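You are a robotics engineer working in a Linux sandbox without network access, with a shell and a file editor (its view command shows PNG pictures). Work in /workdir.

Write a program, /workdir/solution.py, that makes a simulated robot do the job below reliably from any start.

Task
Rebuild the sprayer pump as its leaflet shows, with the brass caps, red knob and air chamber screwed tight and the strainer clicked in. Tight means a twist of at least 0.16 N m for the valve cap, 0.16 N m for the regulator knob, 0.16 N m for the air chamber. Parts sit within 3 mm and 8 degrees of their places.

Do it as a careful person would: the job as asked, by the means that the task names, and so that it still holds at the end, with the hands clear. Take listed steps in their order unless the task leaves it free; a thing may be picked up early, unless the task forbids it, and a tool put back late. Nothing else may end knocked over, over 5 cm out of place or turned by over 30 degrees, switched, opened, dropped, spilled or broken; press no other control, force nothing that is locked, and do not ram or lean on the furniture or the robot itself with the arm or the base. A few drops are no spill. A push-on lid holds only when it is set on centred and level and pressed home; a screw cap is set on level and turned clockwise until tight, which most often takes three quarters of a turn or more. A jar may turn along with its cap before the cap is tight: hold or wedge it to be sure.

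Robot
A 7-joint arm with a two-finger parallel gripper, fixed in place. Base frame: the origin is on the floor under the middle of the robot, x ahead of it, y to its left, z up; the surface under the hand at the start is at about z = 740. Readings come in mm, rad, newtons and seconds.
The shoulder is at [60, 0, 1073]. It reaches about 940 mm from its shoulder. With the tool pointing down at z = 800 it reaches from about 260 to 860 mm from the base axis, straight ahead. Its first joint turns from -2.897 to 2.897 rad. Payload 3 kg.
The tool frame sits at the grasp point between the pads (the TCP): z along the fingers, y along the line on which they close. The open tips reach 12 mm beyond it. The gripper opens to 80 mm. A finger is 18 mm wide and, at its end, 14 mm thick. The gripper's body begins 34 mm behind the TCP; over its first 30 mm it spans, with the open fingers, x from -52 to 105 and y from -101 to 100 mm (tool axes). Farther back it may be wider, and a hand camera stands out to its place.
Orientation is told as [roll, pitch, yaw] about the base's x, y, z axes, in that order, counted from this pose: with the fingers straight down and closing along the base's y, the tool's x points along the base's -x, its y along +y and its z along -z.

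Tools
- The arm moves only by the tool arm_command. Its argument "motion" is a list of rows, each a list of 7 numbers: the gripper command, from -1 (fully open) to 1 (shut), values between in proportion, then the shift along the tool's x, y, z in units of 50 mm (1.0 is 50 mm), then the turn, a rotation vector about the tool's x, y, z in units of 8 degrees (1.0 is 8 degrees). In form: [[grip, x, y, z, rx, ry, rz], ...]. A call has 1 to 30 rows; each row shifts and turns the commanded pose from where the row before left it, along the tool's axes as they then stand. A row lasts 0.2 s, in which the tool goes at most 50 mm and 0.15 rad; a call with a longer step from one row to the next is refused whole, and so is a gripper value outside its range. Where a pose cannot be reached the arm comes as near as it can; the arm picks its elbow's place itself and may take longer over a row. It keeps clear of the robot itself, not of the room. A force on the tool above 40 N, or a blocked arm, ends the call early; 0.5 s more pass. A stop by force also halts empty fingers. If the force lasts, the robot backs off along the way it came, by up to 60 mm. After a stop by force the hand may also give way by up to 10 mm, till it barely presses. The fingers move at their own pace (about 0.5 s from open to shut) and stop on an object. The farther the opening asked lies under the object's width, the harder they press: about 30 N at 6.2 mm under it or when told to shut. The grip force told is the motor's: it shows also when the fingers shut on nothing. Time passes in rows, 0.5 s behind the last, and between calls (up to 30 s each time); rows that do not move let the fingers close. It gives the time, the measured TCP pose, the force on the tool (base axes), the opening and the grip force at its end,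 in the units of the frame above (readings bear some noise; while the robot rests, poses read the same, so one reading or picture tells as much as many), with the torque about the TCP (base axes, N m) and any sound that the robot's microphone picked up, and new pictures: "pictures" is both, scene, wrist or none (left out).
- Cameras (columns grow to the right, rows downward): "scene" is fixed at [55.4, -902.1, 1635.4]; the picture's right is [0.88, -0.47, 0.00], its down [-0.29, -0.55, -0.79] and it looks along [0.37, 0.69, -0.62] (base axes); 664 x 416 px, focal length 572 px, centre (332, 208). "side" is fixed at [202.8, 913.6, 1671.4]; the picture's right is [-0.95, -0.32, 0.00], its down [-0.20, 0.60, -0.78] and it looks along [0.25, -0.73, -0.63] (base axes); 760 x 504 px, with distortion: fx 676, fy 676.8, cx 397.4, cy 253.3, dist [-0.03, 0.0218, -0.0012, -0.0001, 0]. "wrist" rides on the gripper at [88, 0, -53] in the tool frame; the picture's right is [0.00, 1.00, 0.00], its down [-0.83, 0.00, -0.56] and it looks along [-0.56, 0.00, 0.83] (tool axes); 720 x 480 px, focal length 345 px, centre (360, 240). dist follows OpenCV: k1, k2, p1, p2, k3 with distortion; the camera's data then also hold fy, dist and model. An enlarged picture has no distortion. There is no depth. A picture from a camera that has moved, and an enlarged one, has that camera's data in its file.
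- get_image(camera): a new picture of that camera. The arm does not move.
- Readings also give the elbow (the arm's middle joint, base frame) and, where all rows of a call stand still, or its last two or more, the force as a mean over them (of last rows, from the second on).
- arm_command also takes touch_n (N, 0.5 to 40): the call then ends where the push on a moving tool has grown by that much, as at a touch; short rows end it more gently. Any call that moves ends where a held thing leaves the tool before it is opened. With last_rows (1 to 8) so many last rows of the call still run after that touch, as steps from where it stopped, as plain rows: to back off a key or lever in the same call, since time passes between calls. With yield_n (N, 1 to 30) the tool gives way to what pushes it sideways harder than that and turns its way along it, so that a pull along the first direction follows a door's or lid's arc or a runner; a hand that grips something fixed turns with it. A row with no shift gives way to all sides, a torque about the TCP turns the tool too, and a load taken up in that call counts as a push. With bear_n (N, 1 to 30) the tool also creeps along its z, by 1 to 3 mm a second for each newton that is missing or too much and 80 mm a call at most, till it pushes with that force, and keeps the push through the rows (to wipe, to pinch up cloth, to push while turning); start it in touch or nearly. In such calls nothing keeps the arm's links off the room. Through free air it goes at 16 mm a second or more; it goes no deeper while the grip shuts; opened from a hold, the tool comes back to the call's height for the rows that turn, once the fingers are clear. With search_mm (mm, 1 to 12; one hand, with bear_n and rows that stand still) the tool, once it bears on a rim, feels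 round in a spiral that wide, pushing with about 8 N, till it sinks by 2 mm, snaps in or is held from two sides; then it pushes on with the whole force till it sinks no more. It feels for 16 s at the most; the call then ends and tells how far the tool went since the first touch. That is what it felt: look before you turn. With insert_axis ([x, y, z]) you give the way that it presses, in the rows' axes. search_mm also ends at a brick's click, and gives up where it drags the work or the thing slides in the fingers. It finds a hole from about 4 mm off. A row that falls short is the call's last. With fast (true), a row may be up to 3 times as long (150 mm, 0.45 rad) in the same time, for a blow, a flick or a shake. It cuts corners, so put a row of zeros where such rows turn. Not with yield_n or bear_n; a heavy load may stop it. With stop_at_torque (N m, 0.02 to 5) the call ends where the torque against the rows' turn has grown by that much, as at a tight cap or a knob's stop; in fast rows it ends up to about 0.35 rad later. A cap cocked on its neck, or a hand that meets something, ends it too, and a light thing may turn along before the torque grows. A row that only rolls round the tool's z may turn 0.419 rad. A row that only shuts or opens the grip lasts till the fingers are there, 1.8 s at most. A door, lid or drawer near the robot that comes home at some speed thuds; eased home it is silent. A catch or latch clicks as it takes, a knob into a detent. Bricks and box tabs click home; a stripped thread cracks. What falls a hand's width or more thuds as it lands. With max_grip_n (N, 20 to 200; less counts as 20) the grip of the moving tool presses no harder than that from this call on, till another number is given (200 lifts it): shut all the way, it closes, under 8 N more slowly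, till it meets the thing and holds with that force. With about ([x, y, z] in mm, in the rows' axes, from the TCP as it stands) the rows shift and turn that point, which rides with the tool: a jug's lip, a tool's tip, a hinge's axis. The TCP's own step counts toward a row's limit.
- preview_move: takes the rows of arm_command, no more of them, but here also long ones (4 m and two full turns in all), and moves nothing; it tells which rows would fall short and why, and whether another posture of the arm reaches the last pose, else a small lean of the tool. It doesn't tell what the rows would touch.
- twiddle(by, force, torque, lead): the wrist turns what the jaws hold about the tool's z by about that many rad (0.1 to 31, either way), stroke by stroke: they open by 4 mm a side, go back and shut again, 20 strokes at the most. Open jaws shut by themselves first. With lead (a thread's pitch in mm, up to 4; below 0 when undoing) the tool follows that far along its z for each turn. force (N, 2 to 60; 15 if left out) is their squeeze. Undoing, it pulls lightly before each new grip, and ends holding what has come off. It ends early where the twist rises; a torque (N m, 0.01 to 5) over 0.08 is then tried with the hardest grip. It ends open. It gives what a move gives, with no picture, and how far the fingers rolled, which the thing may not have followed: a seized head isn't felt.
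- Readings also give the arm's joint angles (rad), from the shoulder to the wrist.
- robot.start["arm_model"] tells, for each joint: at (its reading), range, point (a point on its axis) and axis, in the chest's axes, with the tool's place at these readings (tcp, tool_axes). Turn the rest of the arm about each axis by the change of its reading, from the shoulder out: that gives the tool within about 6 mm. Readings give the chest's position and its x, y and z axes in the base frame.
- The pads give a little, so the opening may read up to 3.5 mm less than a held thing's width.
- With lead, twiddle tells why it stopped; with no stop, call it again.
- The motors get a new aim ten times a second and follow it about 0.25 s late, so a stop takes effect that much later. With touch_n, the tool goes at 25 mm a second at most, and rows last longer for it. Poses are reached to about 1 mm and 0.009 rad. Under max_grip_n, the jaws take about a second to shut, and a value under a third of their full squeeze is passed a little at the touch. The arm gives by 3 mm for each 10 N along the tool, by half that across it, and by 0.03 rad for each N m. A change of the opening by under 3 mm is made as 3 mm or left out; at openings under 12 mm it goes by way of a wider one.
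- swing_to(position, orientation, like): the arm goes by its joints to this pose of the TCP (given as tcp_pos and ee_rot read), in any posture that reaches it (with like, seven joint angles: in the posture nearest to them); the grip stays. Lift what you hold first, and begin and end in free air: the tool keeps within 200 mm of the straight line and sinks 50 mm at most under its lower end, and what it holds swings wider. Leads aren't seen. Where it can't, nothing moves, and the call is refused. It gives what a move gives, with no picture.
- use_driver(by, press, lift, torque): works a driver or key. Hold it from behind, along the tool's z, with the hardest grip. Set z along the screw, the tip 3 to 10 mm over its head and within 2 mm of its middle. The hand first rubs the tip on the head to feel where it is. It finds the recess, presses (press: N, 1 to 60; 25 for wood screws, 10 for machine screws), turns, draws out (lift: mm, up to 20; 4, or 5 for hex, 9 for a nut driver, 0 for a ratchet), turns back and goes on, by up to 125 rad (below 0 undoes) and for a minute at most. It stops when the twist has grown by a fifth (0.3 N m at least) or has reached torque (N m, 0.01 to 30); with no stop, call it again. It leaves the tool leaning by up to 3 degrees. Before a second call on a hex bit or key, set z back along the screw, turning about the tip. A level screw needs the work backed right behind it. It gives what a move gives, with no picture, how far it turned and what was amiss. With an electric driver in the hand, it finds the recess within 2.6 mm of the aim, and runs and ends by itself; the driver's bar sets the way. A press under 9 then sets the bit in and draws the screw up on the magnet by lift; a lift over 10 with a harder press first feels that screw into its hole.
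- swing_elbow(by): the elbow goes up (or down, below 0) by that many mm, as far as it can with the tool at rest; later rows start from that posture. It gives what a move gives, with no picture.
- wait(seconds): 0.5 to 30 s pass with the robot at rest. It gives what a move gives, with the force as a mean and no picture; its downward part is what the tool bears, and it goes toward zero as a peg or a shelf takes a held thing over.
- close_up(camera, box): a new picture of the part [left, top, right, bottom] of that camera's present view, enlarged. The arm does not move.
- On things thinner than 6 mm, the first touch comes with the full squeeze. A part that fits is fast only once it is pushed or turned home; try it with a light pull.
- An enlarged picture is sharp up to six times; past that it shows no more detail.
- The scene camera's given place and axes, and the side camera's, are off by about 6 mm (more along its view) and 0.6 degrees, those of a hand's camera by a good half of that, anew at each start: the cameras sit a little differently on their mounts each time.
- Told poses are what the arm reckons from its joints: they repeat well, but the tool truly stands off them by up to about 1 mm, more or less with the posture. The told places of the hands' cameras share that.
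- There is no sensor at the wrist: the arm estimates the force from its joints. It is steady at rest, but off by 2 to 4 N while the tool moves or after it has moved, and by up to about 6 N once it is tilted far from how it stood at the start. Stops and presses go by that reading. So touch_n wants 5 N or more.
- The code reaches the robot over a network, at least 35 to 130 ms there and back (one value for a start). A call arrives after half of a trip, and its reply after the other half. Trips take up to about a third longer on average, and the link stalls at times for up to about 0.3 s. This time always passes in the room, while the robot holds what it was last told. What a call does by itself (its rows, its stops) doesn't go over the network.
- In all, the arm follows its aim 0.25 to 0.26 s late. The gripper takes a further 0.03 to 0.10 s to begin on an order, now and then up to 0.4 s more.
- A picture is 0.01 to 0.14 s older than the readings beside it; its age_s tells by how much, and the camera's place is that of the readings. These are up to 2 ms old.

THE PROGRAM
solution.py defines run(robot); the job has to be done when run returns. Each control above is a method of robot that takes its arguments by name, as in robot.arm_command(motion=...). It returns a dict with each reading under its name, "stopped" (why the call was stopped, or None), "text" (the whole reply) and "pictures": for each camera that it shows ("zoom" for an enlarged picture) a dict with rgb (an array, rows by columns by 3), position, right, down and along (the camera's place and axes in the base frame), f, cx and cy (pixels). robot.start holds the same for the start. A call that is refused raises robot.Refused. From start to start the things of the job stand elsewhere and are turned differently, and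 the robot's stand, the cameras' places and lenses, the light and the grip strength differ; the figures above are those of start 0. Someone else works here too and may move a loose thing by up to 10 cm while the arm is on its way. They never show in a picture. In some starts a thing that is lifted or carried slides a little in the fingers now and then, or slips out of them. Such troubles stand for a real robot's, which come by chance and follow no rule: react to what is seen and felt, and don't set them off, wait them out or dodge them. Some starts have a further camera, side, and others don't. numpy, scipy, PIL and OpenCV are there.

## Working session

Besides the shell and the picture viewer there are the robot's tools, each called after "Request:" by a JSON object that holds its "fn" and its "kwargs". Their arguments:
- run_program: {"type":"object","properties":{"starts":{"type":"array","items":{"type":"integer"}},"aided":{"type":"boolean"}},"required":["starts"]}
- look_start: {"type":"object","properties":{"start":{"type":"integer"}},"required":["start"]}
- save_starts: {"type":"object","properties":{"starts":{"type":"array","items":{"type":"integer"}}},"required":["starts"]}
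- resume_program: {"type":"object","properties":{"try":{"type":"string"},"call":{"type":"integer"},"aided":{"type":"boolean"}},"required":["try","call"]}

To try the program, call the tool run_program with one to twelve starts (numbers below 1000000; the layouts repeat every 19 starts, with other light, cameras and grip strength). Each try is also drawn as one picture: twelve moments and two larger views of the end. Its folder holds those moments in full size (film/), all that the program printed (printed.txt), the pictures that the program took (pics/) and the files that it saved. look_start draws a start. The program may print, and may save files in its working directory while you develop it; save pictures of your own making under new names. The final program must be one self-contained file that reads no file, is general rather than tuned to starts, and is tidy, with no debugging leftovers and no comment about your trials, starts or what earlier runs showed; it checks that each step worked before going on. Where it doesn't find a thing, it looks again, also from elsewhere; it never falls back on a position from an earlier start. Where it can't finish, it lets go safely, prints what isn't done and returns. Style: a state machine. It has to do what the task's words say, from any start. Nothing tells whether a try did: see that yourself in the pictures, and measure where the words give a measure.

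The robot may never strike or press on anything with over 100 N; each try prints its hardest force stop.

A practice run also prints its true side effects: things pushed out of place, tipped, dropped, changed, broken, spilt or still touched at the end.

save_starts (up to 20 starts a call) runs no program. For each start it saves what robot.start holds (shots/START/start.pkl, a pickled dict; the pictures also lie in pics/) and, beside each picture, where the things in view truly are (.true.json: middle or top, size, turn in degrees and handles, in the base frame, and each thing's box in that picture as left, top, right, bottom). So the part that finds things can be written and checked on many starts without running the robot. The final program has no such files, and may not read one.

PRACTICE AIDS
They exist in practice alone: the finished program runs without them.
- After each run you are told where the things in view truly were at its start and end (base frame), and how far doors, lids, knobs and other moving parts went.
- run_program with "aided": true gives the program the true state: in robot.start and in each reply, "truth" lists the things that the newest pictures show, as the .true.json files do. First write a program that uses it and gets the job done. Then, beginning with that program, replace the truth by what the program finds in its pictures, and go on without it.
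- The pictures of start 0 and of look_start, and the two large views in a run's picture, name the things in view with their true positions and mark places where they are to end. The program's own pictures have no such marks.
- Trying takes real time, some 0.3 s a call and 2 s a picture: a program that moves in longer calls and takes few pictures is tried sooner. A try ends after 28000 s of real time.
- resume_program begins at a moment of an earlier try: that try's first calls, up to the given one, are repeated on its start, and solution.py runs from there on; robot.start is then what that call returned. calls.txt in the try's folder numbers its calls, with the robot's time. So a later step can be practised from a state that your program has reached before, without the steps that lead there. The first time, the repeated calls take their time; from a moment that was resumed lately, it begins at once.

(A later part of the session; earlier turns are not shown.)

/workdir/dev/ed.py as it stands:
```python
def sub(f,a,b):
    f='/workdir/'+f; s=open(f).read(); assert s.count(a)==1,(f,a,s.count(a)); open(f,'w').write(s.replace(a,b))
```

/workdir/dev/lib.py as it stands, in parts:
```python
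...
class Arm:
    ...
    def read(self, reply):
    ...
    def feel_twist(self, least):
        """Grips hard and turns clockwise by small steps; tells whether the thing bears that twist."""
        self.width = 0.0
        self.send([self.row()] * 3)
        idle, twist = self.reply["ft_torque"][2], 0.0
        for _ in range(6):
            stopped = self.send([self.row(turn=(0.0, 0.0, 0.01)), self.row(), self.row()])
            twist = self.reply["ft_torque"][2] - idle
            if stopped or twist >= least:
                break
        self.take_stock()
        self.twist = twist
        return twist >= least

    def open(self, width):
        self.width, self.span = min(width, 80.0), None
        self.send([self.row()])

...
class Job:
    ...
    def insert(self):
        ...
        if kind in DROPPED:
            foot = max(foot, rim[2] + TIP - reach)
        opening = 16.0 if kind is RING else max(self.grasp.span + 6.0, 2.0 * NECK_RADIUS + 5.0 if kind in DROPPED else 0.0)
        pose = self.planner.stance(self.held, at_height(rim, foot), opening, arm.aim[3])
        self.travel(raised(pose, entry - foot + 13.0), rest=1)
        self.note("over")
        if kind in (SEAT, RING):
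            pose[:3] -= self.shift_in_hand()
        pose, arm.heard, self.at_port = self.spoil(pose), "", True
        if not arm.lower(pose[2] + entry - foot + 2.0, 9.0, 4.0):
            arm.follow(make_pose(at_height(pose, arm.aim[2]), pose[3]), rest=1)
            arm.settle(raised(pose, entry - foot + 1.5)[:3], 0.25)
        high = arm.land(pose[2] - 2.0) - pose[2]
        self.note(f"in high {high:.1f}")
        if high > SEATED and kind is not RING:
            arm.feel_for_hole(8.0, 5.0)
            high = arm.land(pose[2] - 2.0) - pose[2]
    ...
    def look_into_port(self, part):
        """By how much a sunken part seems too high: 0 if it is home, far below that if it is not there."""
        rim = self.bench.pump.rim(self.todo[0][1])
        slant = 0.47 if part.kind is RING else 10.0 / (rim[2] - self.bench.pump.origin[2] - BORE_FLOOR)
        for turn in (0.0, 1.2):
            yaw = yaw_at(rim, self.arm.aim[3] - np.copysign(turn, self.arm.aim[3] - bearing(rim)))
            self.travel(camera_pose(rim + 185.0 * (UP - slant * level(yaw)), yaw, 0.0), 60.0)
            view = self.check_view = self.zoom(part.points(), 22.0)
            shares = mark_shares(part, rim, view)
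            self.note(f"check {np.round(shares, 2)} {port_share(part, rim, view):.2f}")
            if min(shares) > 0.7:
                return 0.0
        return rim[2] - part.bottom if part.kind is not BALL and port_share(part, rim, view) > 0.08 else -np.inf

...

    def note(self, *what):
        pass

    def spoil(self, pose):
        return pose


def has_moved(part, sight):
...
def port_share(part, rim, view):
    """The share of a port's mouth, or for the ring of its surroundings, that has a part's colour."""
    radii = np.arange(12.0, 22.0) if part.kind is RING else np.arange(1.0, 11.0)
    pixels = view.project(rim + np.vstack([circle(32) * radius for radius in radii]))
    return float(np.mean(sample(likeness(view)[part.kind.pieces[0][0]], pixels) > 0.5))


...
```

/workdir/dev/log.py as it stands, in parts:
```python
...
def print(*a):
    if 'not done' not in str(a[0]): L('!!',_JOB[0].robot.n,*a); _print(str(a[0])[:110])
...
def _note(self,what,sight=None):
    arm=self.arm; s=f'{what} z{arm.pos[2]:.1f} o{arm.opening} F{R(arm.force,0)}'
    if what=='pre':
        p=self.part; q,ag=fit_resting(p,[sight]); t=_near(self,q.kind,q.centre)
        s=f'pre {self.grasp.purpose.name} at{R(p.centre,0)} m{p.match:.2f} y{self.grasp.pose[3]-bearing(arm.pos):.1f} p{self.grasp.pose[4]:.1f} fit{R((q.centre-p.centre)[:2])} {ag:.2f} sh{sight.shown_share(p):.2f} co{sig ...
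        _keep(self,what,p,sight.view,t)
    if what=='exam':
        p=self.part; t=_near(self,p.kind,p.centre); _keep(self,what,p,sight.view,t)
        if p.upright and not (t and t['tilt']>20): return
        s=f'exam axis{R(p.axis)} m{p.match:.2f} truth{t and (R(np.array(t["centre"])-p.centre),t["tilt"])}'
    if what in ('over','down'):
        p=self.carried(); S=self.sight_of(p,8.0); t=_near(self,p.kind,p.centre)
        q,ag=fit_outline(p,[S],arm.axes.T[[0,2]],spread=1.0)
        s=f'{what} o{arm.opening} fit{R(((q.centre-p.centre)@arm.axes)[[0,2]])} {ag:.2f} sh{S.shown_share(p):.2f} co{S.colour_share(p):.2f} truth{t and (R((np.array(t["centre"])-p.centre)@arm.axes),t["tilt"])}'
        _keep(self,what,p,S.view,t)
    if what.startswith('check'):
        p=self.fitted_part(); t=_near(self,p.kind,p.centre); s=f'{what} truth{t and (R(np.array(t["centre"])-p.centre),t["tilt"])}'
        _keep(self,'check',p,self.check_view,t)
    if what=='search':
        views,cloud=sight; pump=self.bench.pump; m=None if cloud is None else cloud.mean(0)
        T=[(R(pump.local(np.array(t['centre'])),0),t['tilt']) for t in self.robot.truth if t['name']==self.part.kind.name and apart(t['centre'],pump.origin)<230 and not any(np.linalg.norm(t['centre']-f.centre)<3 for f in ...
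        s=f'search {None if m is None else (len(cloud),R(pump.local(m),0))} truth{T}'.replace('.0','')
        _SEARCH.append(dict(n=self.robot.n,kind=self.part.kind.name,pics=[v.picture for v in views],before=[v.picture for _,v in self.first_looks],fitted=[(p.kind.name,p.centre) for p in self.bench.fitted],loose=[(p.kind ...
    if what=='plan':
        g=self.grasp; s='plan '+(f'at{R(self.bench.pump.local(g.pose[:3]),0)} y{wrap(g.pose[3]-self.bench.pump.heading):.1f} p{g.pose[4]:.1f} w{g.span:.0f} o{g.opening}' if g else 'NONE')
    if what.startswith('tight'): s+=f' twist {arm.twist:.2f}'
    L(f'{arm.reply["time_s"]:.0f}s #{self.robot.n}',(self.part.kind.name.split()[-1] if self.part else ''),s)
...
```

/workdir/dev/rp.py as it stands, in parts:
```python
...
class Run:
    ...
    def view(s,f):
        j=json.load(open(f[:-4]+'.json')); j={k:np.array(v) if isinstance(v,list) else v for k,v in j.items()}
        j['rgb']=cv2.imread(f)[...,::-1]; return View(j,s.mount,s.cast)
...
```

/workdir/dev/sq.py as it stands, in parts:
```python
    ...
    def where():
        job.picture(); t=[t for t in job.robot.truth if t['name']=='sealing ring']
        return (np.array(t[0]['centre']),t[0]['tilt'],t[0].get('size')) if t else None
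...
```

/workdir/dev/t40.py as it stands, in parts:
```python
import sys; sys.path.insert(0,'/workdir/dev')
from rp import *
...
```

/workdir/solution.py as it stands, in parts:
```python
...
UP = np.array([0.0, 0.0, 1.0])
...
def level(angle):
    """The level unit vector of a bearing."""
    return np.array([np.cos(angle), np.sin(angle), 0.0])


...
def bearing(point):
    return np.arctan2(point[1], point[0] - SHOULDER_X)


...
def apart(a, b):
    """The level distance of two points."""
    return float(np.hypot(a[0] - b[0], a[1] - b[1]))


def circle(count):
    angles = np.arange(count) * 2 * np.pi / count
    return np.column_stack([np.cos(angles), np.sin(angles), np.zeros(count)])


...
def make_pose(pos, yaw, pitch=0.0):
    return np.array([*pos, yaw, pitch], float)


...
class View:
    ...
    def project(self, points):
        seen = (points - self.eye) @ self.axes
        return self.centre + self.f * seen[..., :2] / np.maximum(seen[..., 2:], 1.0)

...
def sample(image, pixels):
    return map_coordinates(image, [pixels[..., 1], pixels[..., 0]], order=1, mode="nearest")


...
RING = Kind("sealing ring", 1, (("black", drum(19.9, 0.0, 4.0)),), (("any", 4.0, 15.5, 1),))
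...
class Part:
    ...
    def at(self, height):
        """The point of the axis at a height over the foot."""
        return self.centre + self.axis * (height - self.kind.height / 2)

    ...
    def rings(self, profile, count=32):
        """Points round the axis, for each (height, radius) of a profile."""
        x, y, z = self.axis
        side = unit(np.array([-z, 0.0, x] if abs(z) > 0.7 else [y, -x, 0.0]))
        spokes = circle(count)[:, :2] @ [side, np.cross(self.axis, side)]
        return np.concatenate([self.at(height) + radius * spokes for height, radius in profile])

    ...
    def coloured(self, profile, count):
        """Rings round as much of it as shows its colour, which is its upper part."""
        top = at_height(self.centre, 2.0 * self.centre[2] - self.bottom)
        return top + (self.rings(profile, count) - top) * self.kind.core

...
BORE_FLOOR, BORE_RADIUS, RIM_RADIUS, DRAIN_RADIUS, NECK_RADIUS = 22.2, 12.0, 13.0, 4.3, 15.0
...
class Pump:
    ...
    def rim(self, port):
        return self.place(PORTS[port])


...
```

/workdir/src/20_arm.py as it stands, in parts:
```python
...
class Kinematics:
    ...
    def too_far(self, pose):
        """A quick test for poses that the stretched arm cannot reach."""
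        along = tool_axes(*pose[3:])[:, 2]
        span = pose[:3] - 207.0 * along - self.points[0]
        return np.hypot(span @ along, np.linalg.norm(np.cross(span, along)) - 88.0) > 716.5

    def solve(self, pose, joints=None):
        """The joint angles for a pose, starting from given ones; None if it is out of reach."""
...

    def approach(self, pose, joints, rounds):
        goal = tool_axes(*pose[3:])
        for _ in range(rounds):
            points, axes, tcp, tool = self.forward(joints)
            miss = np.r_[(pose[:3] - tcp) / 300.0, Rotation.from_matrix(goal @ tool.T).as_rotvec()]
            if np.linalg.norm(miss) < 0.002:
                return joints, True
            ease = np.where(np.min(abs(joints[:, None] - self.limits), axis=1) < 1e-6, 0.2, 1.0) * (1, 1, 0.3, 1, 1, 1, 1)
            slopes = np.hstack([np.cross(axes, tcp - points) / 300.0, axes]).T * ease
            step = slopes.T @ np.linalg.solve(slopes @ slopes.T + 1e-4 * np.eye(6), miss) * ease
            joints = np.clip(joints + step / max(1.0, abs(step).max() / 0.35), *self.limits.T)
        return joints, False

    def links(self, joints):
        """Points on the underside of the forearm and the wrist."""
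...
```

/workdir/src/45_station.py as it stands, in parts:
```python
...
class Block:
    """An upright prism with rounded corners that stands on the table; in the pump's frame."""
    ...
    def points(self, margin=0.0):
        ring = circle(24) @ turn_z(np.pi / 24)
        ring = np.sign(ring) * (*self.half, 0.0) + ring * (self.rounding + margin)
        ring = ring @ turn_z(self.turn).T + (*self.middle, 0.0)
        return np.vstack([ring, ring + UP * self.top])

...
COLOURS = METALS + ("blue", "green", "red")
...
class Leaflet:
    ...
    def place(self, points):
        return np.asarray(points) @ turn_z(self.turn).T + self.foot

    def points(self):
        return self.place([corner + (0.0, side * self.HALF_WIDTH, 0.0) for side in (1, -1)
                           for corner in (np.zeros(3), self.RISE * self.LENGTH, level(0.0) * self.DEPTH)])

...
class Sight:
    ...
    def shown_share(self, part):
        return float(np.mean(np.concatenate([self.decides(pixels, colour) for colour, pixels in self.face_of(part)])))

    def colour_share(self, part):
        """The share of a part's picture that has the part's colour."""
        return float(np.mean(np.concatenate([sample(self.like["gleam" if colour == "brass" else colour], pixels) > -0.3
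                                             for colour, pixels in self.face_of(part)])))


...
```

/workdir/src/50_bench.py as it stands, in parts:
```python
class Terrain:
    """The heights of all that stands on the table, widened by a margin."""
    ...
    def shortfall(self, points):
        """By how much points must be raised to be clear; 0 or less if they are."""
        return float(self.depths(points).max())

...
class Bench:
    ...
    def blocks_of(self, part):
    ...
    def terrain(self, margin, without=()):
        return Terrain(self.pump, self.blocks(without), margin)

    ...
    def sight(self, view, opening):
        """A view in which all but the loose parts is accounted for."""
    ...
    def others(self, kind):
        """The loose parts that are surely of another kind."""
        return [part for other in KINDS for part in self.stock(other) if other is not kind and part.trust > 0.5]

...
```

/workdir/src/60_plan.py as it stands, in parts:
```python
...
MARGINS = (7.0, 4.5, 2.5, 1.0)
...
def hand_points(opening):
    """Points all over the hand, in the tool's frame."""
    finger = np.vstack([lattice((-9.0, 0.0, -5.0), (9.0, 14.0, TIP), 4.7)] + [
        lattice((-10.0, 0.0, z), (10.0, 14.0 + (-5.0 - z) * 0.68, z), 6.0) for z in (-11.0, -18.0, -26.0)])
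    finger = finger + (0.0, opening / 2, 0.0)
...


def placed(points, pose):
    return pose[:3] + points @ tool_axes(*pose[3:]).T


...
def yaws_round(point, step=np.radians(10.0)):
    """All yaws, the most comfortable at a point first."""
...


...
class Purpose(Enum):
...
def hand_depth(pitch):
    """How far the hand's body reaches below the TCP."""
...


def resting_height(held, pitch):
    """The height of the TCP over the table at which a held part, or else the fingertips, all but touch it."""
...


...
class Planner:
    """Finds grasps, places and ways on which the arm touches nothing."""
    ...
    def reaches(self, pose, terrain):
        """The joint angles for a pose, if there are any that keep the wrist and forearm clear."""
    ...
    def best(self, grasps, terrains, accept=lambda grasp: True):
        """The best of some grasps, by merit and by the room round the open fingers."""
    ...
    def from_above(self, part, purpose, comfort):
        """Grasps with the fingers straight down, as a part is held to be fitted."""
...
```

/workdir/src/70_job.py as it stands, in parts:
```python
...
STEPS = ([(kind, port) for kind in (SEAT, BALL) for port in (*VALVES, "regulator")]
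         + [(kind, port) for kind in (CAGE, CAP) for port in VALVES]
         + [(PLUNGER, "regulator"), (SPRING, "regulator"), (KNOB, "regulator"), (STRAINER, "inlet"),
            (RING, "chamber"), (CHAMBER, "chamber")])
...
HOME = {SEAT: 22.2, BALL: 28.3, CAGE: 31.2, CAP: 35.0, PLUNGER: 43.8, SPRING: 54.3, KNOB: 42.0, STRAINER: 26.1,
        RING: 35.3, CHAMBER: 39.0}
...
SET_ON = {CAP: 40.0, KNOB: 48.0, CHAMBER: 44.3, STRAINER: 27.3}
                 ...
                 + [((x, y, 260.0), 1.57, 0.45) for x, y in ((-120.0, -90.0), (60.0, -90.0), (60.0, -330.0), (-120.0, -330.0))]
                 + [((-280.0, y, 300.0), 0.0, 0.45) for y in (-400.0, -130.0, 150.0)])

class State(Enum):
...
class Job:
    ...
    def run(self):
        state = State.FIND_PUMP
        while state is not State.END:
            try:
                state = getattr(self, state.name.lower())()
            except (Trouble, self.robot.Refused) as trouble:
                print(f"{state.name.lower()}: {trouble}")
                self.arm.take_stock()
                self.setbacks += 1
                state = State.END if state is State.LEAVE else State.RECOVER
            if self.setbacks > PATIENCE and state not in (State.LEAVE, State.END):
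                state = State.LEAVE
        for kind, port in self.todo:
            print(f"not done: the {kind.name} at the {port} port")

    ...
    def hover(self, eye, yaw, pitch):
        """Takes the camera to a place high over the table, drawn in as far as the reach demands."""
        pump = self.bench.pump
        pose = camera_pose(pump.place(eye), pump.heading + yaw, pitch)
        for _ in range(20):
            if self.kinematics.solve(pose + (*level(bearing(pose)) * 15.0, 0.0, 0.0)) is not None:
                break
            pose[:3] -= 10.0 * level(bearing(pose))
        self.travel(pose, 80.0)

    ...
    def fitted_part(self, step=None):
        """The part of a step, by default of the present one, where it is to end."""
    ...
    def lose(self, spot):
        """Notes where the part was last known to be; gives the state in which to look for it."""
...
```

```bash
cd /workdir && cat > /tmp/e.py <<'EOF'
import sys; sys.path.insert(0,'/workdir/dev')
from ed import sub
J='src/70_job.py'
sub(J,'pose, arm.heard, self.at_port = self.spoil(pose), "", True','arm.heard, self.at_port = "", True')
sub(J,'''
    def spoil(self, pose):
        return pose
''','')
sub(J,'view = self.check_view = self.zoom','view = self.zoom')
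sub(J,'''self.note(f"check {np.round(shares, 2)} {port_share(part, rim, view):.2f}")''','''self.note(f"check {np.round(shares, 2)} {port_share(part, rim, view):.2f}", view)''')
sub('src/20_arm.py','        self.twist = twist\n','')
sub('dev/log.py',"self.check_view","sight")
sub('dev/log.py',"s+=f' twist {arm.twist:.2f}'","s+=f' twist {arm.reply[\"ft_torque\"][2]:.2f}'")
EOF
python /tmp/e.py; cat > build.sh <<'EOF'
#!/bin/bash
# with snippets: dev build; without: the clean program (notes stripped)
cd /workdir; cat src/*.py > dev/lib.py
if [ $# -gt 0 ]; then cat dev/lib.py "$@" > solution.py; else python - <<'PY'
import re
s=open('dev/lib.py').read()
s=s.replace('\n    def note(self, *what):\n        pass\n','')
s=re.sub(r'(?m)^ +self\.note\(.*\)\n','',s)
open('solution.py','w').write(s)
PY
fi
EOF
./build.sh; python -c "import ast;ast.parse(open('solution.py').read())"; grep -c "note(" solution.py; awk 'length>120 {print FILENAME":"FNR": "$0}' src/*.py | grep -v "self.note"; python -m pyflakes solution.py 2>&1 | head; python - <<'EOF'
import re
s=open('/workdir/solution.py').read()
for n in set(re.findall(r'def (\w+)',s))|set(re.findall(r'(?m)^([A-Z_]+)\b',s))|set(re.findall(r'\b[A-Z][A-Z_]{3,}\b',s)):
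    if len(re.findall(r'\b'+n+r'\b',s,flags=re.I if n.islower() else 0))<2: print('unused?',n)
EOF
```

```text
0
src/20_arm.py:5: FOREARM = ((0.0, -12.0), (0.0, 35.0), (0.0, 75.0), (0.15, 0.0), (0.15, 65.0), (0.3, 50.0), (0.45, 20.0), (0.6, 0.0), (0.8, 0.0))
src/20_arm.py:6: BOWL = np.vstack([circle(int(26 * np.cos(angle))) * np.cos(angle) - UP * np.sin(angle) for angle in np.arange(0.0, 1.5, 0.24)])
src/20_arm.py:40:             level_tool = make_pose(pose[:3] - 0.25 * apart(pose, self.points[0]) * level(bearing(pose)) + UP * 60.0, pose[3])
src/20_arm.py:54:             ease = np.where(np.min(abs(joints[:, None] - self.limits), axis=1) < 1e-6, 0.2, 1.0) * (1, 1, 0.3, 1, 1, 1, 1)
src/45_station.py:41: OTHER_JOBS = [Block((10.0, -660.0), (105.0, 205.0), 0.0, 35.0, COLOURS), Block((270.0, -700.0), (120.0, 215.0), 0.0, 270.0, COLOURS),
src/45_station.py:79:                 on, off = (sight.view.project(pump.place(leaflet.place(points + gap * way))) for way in (inward, outside))
src/45_station.py:84:         for step, counts, gap in ((6.0, (10, 0, 6), 5.0), (5.0, (0, 40, 0), 4.0), (2.0, (3, 2, 3), 4.0), (0.7, (3, 1, 3), 1.5)):
src/45_station.py:86:             best = max((cls(np.add(best.foot, (x, y, 0.0)), best.turn + turn / 250.0) for x, y, turn in steps), key=contrast)
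src/45_station.py:180:         return [(colour, self.view.project(part.coloured([(h, r * share) for h, r in profile[1:-1] for share in (0.75, 0.9)], 12)))
src/45_station.py:212:     low, high = (np.array([left, top]) * shrink + offset).astype(int), (size / 2 + np.array([width, height]) * shrink / 2).astype(int)
src/45_station.py:233:             masks = {COLOURS[label - 1]: (labels == label).astype(np.float32) for label in np.unique(labels) if 0 < label < 99}
src/45_station.py:263:         maps = {colour: np.where(rim, np.where(taken, -0.4, 0.0), image).astype(np.float32) for colour, image in maps.items()}
src/45_station.py:271:     count, _, stats, middles = cv2.connectedComponentsWithStats(cv2.morphologyEx(coloured, cv2.MORPH_CLOSE, np.ones((3, 3))))
src/50_bench.py:105:             if all(part.trust > other.trust or sight.colour_share(other) < 0.5 < sight.shown_share(other) for other in rivals):
src/50_bench.py:132:     spines = [np.array([part.at(height) for height in np.linspace(0.25, 0.75, 4) * part.kind.height])[:, :2] for part in (a, b)]
src/55_stray.py:47:             spots = np.unique(np.round(np.vstack([cloud + step for step in circle(8) * kind.radius])[:, :2] / 3.0), axis=0) * 3.0
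src/60_plan.py:146:                               lambda g: self.kinematics.solve(g.pose + (*level(bearing(g.pose)) * 10.0, 0.0, 0.0)) is not None)
src/60_plan.py:153:         others = sorted((other for other in self.bench.loose if other is not part), key=lambda o: apart(o.centre, part.centre))
src/60_plan.py:160:         points = np.vstack([placed(hand_points(grasp.opening), grasp.pose), self.kinematics.links(self.kinematics.solve(grasp.pose))])
src/60_plan.py:161:         return [other for other in others if Terrain(self.bench.pump, self.bench.blocks_of(other), MARGINS[1]).shortfall(points) > 0]
src/60_plan.py:220:                 holds += [(low + 3.0, 7.0, 0.0, -12.0), (high - 3.0, 7.0, 0.0, -12.0)]      # by the wall, as a last resort
src/60_plan.py:252:             height = max(resting_height(held, pitch), hand_depth(round(pitch, 2)) + 2.0 if purpose is Purpose.LAY else 0.0)
src/60_plan.py:253:             for yaw in sorted(yaws_round(spot, np.radians(20.0)), key=lambda y: abs(y - bearing(spot) - now[3] + bearing(now))):
src/60_plan.py:275:         """The best upright pose that brings a held part's foot to a place on the pump, with room to open the fingers."""
src/60_plan.py:278:                          -0.4 * abs(yaw - near_yaw) - 0.3 * abs(yaw - bearing(foot)), opening - 5.0) for yaw in yaws_round(foot)]
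src/60_plan.py:293:             if (abs(x) < 0.6 * z and -0.42 * z < y < 0.05 * z and not self.kinematics.too_far(pose - (*back * 12.0, 0, 0))
src/60_plan.py:294:                     and terrain.shortfall(placed(hand_points(round(opening)), pose)) <= 0 and self.reaches(pose, terrain) is not None):
src/70_job.py:34: FURTHER_VIEWS = ([((x, y, 260.0), 1.57, 0.45) for x, y in ((-120.0, 330.0), (60.0, 330.0), (60.0, 130.0), (-120.0, 130.0))]
src/70_job.py:35:                  + [((x, y, 260.0), 1.57, 0.45) for x, y in ((-120.0, -90.0), (60.0, -90.0), (60.0, -330.0), (-120.0, -330.0))]
src/70_job.py:269:         later = Planner(self.kinematics, replace(self.bench, loose=[], fitted=[self.fitted_part(step) for step in STEPS[:-1]]))
src/70_job.py:363:         entry = max([rim[2]] + [part.at(part.kind.height)[2] for part in bench.fitted if apart(part.centre, rim) < 10.0])
src/70_job.py:367:         opening = 16.0 if kind is RING else max(self.grasp.span + 6.0, 2.0 * NECK_RADIUS + 5.0 if kind in DROPPED else 0.0)
src/70_job.py:582:         return self.lose(spot) if lost or (self.part is not None and self.part.kind in self.bench.upset) else State.SURVEY
src/70_job.py:608:     rings = [sample(light, view.project(part.rings([(part.kind.height, radius)], 36))) for radius in np.arange(12.0, 17.1, 0.25)]
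python3.13: No module named pyflakes
unused? INTER_AREA
unused? INTER_LINEAR
unused? MORPH_ELLIPSE
unused? TM_CCORR
```

```bash
cd /workdir && sed -n '50,122p' src/40_pump.py; sed -n '76,88p' src/45_station.py; sed -n '/^def fit_resting/,$p' src/45_station.py src/50_bench.py | head -20; cat dev/ed.py
```

```text
            scores.append(np.maximum(cv2.filter2D(image, -1, kernel.astype(np.float32)), 0.0))
        facing = np.cos(np.arctan2(ground[..., 1], ground[..., 0]) - heading) > 0
        score = np.sqrt(scores[0] * scores[1]) * facing
        i, j = np.unravel_index(score.argmax(), score.shape)
        if score[i, j] > best[0]:
            best = (float(score[i, j]), Pump(ground[i, j] + UP * TABLE_Z, heading))
    return best


def drain_holes(view, pump):
    """Pairs of a port's name and the pixel of the dark hole in its floor."""
    _, blue, light = view.tints()
    size = DRAIN_RADIUS * view.scale(pump.origin)
    brass = cv2.blur((blue < -0.4).astype(np.float32), (int(4 * size), int(4 * size)))
    dark = (blue > -0.35) & (light < np.median(light) - 0.35)
    _, _, stats, middles = cv2.connectedComponentsWithStats(dark.astype(np.uint8))
    pairs = []
    for (_, _, w, h, area), middle in zip(stats[1:], middles[1:]):
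        if 1.3 < area / size ** 2 < 5.5 and max(w, h) < 3.2 * size and sample(brass, middle[None])[0] > 0.5:
            spot = view.on_plane(middle, pump.origin[2] + BORE_FLOOR)
            pairs += [(port, middle) for port in PORTS if apart(pump.rim(port), spot) < 25.0]
    return pairs


def port_edges(view, pump, reach, drains):
    """Points of the ports' rims and floor holes (pump's frame), their pixels and the normals there."""
    grey = cv2.GaussianBlur(view.rgb[..., :2].mean(axis=2), (0, 0), 0.7)
    scale, found = view.scale(pump.origin), []
    for x, y, top in PORTS.values():
        for height, radius in [(top, RIM_RADIUS)] + [(BORE_FLOOR, DRAIN_RADIUS)] * drains:
            local = np.array([x, y, height]) + radius * circle(40)
            points = pump.place(local)
            pixels = view.project(points)
            normals, is_rim = outward(pixels), height == top
            seen, strength = probe(grey, pixels, normals, reach * scale, 0.4 * scale, ridge=is_rim)
            good = view.shows(pixels, 8.0) & (strength > 4.0)
            if not is_rim:
                rim = pump.place((x, y, top))
                good &= np.linalg.norm(view.on_plane(pixels, rim[2]) - rim, axis=1) < BORE_RADIUS - 1.0
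            found.append((local[good], seen[good], normals[good] / scale))
    return [np.concatenate(column) for column in zip(*found)]


def calibrate(views, pump):
    """Fits the pump's pose and the hand camera's mount to views of the empty ports.

    Gives the pump, the mount and the share of the edge points that agree with them.
    """
    def unpack(values):
        for view in views:
            view.remount(values[:6])
        return Pump(values[6:9], values[9])

    def fit(values, misses, spread):
        def residuals(v):
            priors = np.r_[v[:3] / 4.0, v[3:6] / 0.007, (v[8] - TABLE_Z) / 1.0]
            return np.concatenate(misses(unpack(v)) + [priors * spread])
        return least_squares(residuals, values, loss="soft_l1", f_scale=spread,
                             x_scale=[1, 1, 1, 0.003, 0.003, 0.003, 1, 1, 1, 0.01])

    holes = [(view, port, pixel) for view in views for port, pixel in drain_holes(view, pump)]
    if len({port for _, port, _ in holes}) < 4 or len({id(view) for view, _, _ in holes}) < 3:
        raise Trouble("the ports' floors are not to be seen")
    result = fit(np.r_[np.zeros(6), pump.origin, pump.heading], lambda p: [
        (view.project(p.place((*PORTS[port][:2], BORE_FLOOR))) - pixel) / view.scale(p.origin)
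        for view, port, pixel in holes], 0.5)
    for reach in (2.5, 1.5, 1.0, 1.0):
        pump = unpack(result.x)
        edges = [port_edges(view, pump, reach, drains=True) for view in views]
        result = fit(result.x, lambda p: [np.sum((view.project(p.place(local)) - seen) * normals, axis=1)
                                          for view, (local, seen, normals) in zip(views, edges)], 0.2)
    return unpack(result.x), result.x[:6], float(np.mean(abs(result.fun) < 0.3))

        def contrast(leaflet):
            total = 0.0
            for sight, paper in zip(sights, papers):
                on, off = (sight.view.project(pump.place(leaflet.place(points + gap * way))) for way in (inward, outside))
                total += np.sum((sample(paper, on) - sample(paper, off))[sight.decides(on, "steel")])
            return total

        best = cls()
        for step, counts, gap in ((6.0, (10, 0, 6), 5.0), (5.0, (0, 40, 0), 4.0), (2.0, (3, 2, 3), 4.0), (0.7, (3, 1, 3), 1.5)):
            steps = np.stack(np.meshgrid(*(np.arange(-n, n + 1) * step for n in counts)), axis=-1).reshape(-1, 3)
            best = max((cls(np.add(best.foot, (x, y, 0.0)), best.turn + turn / 250.0) for x, y, turn in steps), key=contrast)
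        return best

def fit_resting(part, sights):
    return fit_outline(part, sights, np.eye(3)[:2], [UP] if part.lying else [])

class Terrain:
    """The heights of all that stands on the table, widened by a margin."""
    CORNER, SIZE = np.array([-600.0, -800.0]), (1600, 1100)

    def __init__(self, pump, blocks, margin, floor=1.2):
        self.pump = pump
        self.heights = np.full(self.SIZE, floor, np.float32)
        for block in sorted(blocks, key=lambda b: b.top):
            paint(self.heights, block.points(margin)[:24, :2] - self.CORNER, float(max(block.top + margin, floor)))

    def depths(self, points):
        """How far under its surface each point lies."""
        local = self.pump.local(points)
        columns, rows = np.round(np.clip(local[:, :2] - self.CORNER, 0, np.subtract(self.SIZE[::-1], 1))).astype(int).T
        return self.heights[rows, columns] - local[:, 2]

    def shortfall(self, points):
def sub(f,a,b):
    f='/workdir/'+f; s=open(f).read(); assert s.count(a)==1,(f,a,s.count(a)); open(f,'w').write(s.replace(a,b))
```

```bash
cd /workdir && cp -r src /tmp/src_before_wrap && cat > /tmp/e.py <<'EOF'
R={
'src/20_arm.py':{
5:'''FOREARM = ((0.0, -12.0), (0.0, 35.0), (0.0, 75.0), (0.15, 0.0), (0.15, 65.0), (0.3, 50.0), (0.45, 20.0), (0.6, 0.0),
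           (0.8, 0.0))''',
6:'''BOWL = np.vstack([circle(int(26 * np.cos(angle))) * np.cos(angle) - UP * np.sin(angle)
                  for angle in np.arange(0.0, 1.5, 0.24)])      # the lower half of a unit ball''',
40:'''            nearer = pose[:3] - 0.25 * apart(pose, self.points[0]) * level(bearing(pose)) + UP * 60.0
            level_tool = make_pose(nearer, pose[3])''',
54:'''            at_limit = np.min(abs(joints[:, None] - self.limits), axis=1) < 1e-6
            ease = np.where(at_limit, 0.2, 1.0) * (1, 1, 0.3, 1, 1, 1, 1)'''},
'src/45_station.py':{
41:'''# What stands at the neighbouring places of the bench, and the wall behind it.
OTHER_JOBS = [Block((10.0, -660.0), (105.0, 205.0), 0.0, 35.0, COLOURS),
              Block((270.0, -700.0), (120.0, 215.0), 0.0, 270.0, COLOURS),''',
79:'''                on, off = (sight.view.project(pump.place(leaflet.place(points + gap * way)))
                           for way in (inward, outside))''',
84:'''        for step, counts, gap in ((6.0, (10, 0, 6), 5.0), (5.0, (0, 40, 0), 4.0), (2.0, (3, 2, 3), 4.0),
                                  (0.7, (3, 1, 3), 1.5)):''',
86:'''            best = max((cls(np.add(best.foot, (x, y, 0.0)), best.turn + turn / 250.0) for x, y, turn in steps),
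                       key=contrast)''',
180:'''        inner = [(colour, [(h, r * share) for h, r in profile[1:-1] for share in (0.75, 0.9)])
                 for colour, profile in part.kind.pieces]
        return [(colour, self.view.project(part.coloured(profile, 12))) for colour, profile in inner]''',
181:None,
212:'''    low = (np.array([left, top]) * shrink + offset).astype(int)
    high = (size / 2 + np.array([width, height]) * shrink / 2).astype(int)''',
233:'''            masks = {COLOURS[label - 1]: (labels == label).astype(np.float32)
                     for label in np.unique(labels) if 0 < label < 99}''',
263:'''        maps = {colour: np.where(rim, np.where(taken, -0.4, 0.0), image).astype(np.float32)
                for colour, image in maps.items()}''',
271:'''    coloured = cv2.morphologyEx(coloured, cv2.MORPH_CLOSE, np.ones((3, 3)))
    count, _, stats, middles = cv2.connectedComponentsWithStats(coloured)'''},
'src/50_bench.py':{
105:'''            if all(part.trust > other.trust or sight.colour_share(other) < 0.5 < sight.shown_share(other)
                   for other in rivals):''',
132:'''    spines = [np.array([part.at(height) for height in np.linspace(0.25, 0.75, 4) * part.kind.height])[:, :2]
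              for part in (a, b)]'''},
'src/55_stray.py':{
47:'''            spots = np.vstack([cloud + step for step in circle(8) * kind.radius])[:, :2]
            spots = np.unique(np.round(spots / 3.0), axis=0) * 3.0'''},
'src/60_plan.py':{
145:'''            purpose = Purpose.SHIFT if shift_only else Purpose.FIT
            grasp = self.best(self.from_above(part, purpose, comfort), terrains,''',
146:'''                              lambda g: self.kinematics.reaches_past(g.pose, 10.0))''',
153:'''        others = [other for other in self.bench.loose if other is not part]
        others.sort(key=lambda other: apart(other.centre, part.centre))''',
160:'''        points = np.vstack([placed(hand_points(grasp.opening), grasp.pose),
                            self.kinematics.links(self.kinematics.solve(grasp.pose))])''',
161:'''        return [other for other in others
                if Terrain(self.bench.pump, self.bench.blocks_of(other), MARGINS[1]).shortfall(points) > 0]''',
220:'''                holds += [(low + 3.0, 7.0, 0.0, -12.0), (high - 3.0, 7.0, 0.0, -12.0)]  # by the wall: a last resort''',
252:'''            height = resting_height(held, pitch)
            if purpose is Purpose.LAY:
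                height = max(height, hand_depth(round(pitch, 2)) + 2.0)''',
253:'''            easiest = bearing(spot) + now[3] - bearing(now)
            for yaw in sorted(yaws_round(spot, np.radians(20.0)), key=lambda y: abs(y - easiest)):''',
275:'''        """The best upright pose that brings a held part's foot to a place on the pump, with room to let it go."""''',
278:'''                         -0.4 * abs(yaw - near_yaw) - 0.3 * abs(yaw - bearing(foot)), opening - 5.0)
                   for yaw in yaws_round(foot)]''',
293:'''            if (abs(x) < 0.6 * z and -0.42 * z < y < 0.05 * z
                    and not self.kinematics.too_far(pose - (*back * 12.0, 0.0, 0.0))''',
294:'''                    and terrain.shortfall(placed(hand_points(round(opening)), pose)) <= 0
                    and self.reaches(pose, terrain) is not None):'''},
'src/70_job.py':{
34:'''FURTHER_VIEWS = ([((x, y, 260.0), 1.57, 0.45) for x, y in (
    (-120.0, 330.0), (60.0, 330.0), (60.0, 130.0), (-120.0, 130.0),''',
35:'''    (-120.0, -90.0), (60.0, -90.0), (60.0, -330.0), (-120.0, -330.0))]''',
36:'''    + [((-280.0, y, 300.0), 0.0, 0.45) for y in (-400.0, -130.0, 150.0)])''',
269:'''        fitted = [self.fitted_part(step) for step in STEPS[:-1]]
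        later = Planner(self.kinematics, replace(self.bench, loose=[], fitted=fitted))''',
363:'''        tops = [part.at(part.kind.height)[2] for part in bench.fitted if apart(part.centre, rim) < 10.0]
        entry = max([rim[2], *tops])''',
364:'''        foot, opening = bench.pump.origin[2] + SET_ON.get(kind, HOME[kind]), self.grasp.span + 6.0''',
367:'''            opening = 16.0 if kind is RING else max(opening, 2.0 * NECK_RADIUS + 5.0)''',
582:'''        upset = self.part is not None and self.part.kind in self.bench.upset
        return self.lose(spot) if lost or upset else State.SURVEY''',
608:'''    rings = [sample(light, view.project(part.rings([(part.kind.height, radius)], 36)))
             for radius in np.arange(12.0, 17.1, 0.25)]'''}}
for f,ch in R.items():
    L=open(f).read().split('\n')
    for n in sorted(ch,reverse=True):
        if n in (181,145,36,364): print(f,n,L[n-1])
        L[n-1:n]=[] if ch[n] is None else ch[n].split('\n')
    open(f,'w').write('\n'.join(L))
import sys; sys.path.insert(0,'/workdir/dev')
from ed import sub
J='src/70_job.py'
sub('src/20_arm.py','''    def approach(self''','''    def reaches_past(self, pose, by):
        """Whether a pose is within reach with some millimetres to spare."""
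        return self.solve(pose + (*level(bearing(pose)) * by, 0.0, 0.0)) is not None

    def approach(self''')
sub(J,'if self.kinematics.solve(pose + (*level(bearing(pose)) * 15.0, 0.0, 0.0)) is not None:','if self.kinematics.reaches_past(pose, 15.0):')
sub(J,'except (Trouble, self.robot.Refused) as trouble:','except (Trouble, self.robot.Refused, ValueError, cv2.error) as trouble:')
EOF
python /tmp/e.py; ./build.sh; awk 'length>120' solution.py | wc -l; sed -n '/^    def insert/,/^        pose = /p' src/70_job.py; timeout 200 python dev/t12.py 0 4 9 | cut -c1-100; timeout 300 python dev/t13.py 3 2>&1 | tail -4 | cut -c1-200
```

```text
src/45_station.py 181                 for colour, profile in part.kind.pieces]
src/60_plan.py 145             grasp = self.best(self.from_above(part, Purpose.SHIFT if shift_only else Purpose.FIT, comfort), terrains,
src/70_job.py 364         foot = bench.pump.origin[2] + SET_ON.get(kind, HOME[kind])
src/70_job.py 36                  + [((-280.0, y, 300.0), 0.0, 0.45) for y in (-400.0, -130.0, 150.0)])
0
    def insert(self):
        arm, bench, (kind, port) = self.arm, self.bench, self.todo[0]
        rim, reach = bench.pump.rim(port), self.held.at(0.0)[2]
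        tops = [part.at(part.kind.height)[2] for part in bench.fitted if apart(part.centre, rim) < 10.0]
        entry = max([rim[2], *tops])
        foot, opening = bench.pump.origin[2] + SET_ON.get(kind, HOME[kind]), self.grasp.span + 6.0
        if kind in DROPPED:
            foot = max(foot, rim[2] + TIP - reach)
            opening = 16.0 if kind is RING else max(opening, 2.0 * NECK_RADIUS + 5.0)
        pose = self.planner.stance(self.held, at_height(rim, foot), opening, arm.aim[3])
0 [161.3  -4.3] -0.019 miss [] err [1.5 1.5] extra [] low 0.69 []
4 [164.    0.7] -0.003 miss [] err [1.7 2. ] extra [('valve ball', [24.0, -122.0], np.float64(0.31))
9 [142.  -93.7] -0.008 miss [] err [1.6 2. ] extra [] low 0.72 []
3 6s seat:FI r686 -0.1/0.0 m1.0 | ball:FI r775 -0.6/0.0 m1.0 | cap:NONE@[ 195. -248.]r856 bl []
```

```bash
cd /workdir; ./build.sh; wc -l solution.py; grep -nE "truth|pickle|open\(['\"]|note" solution.py | head
```

```text
2162 solution.py
```

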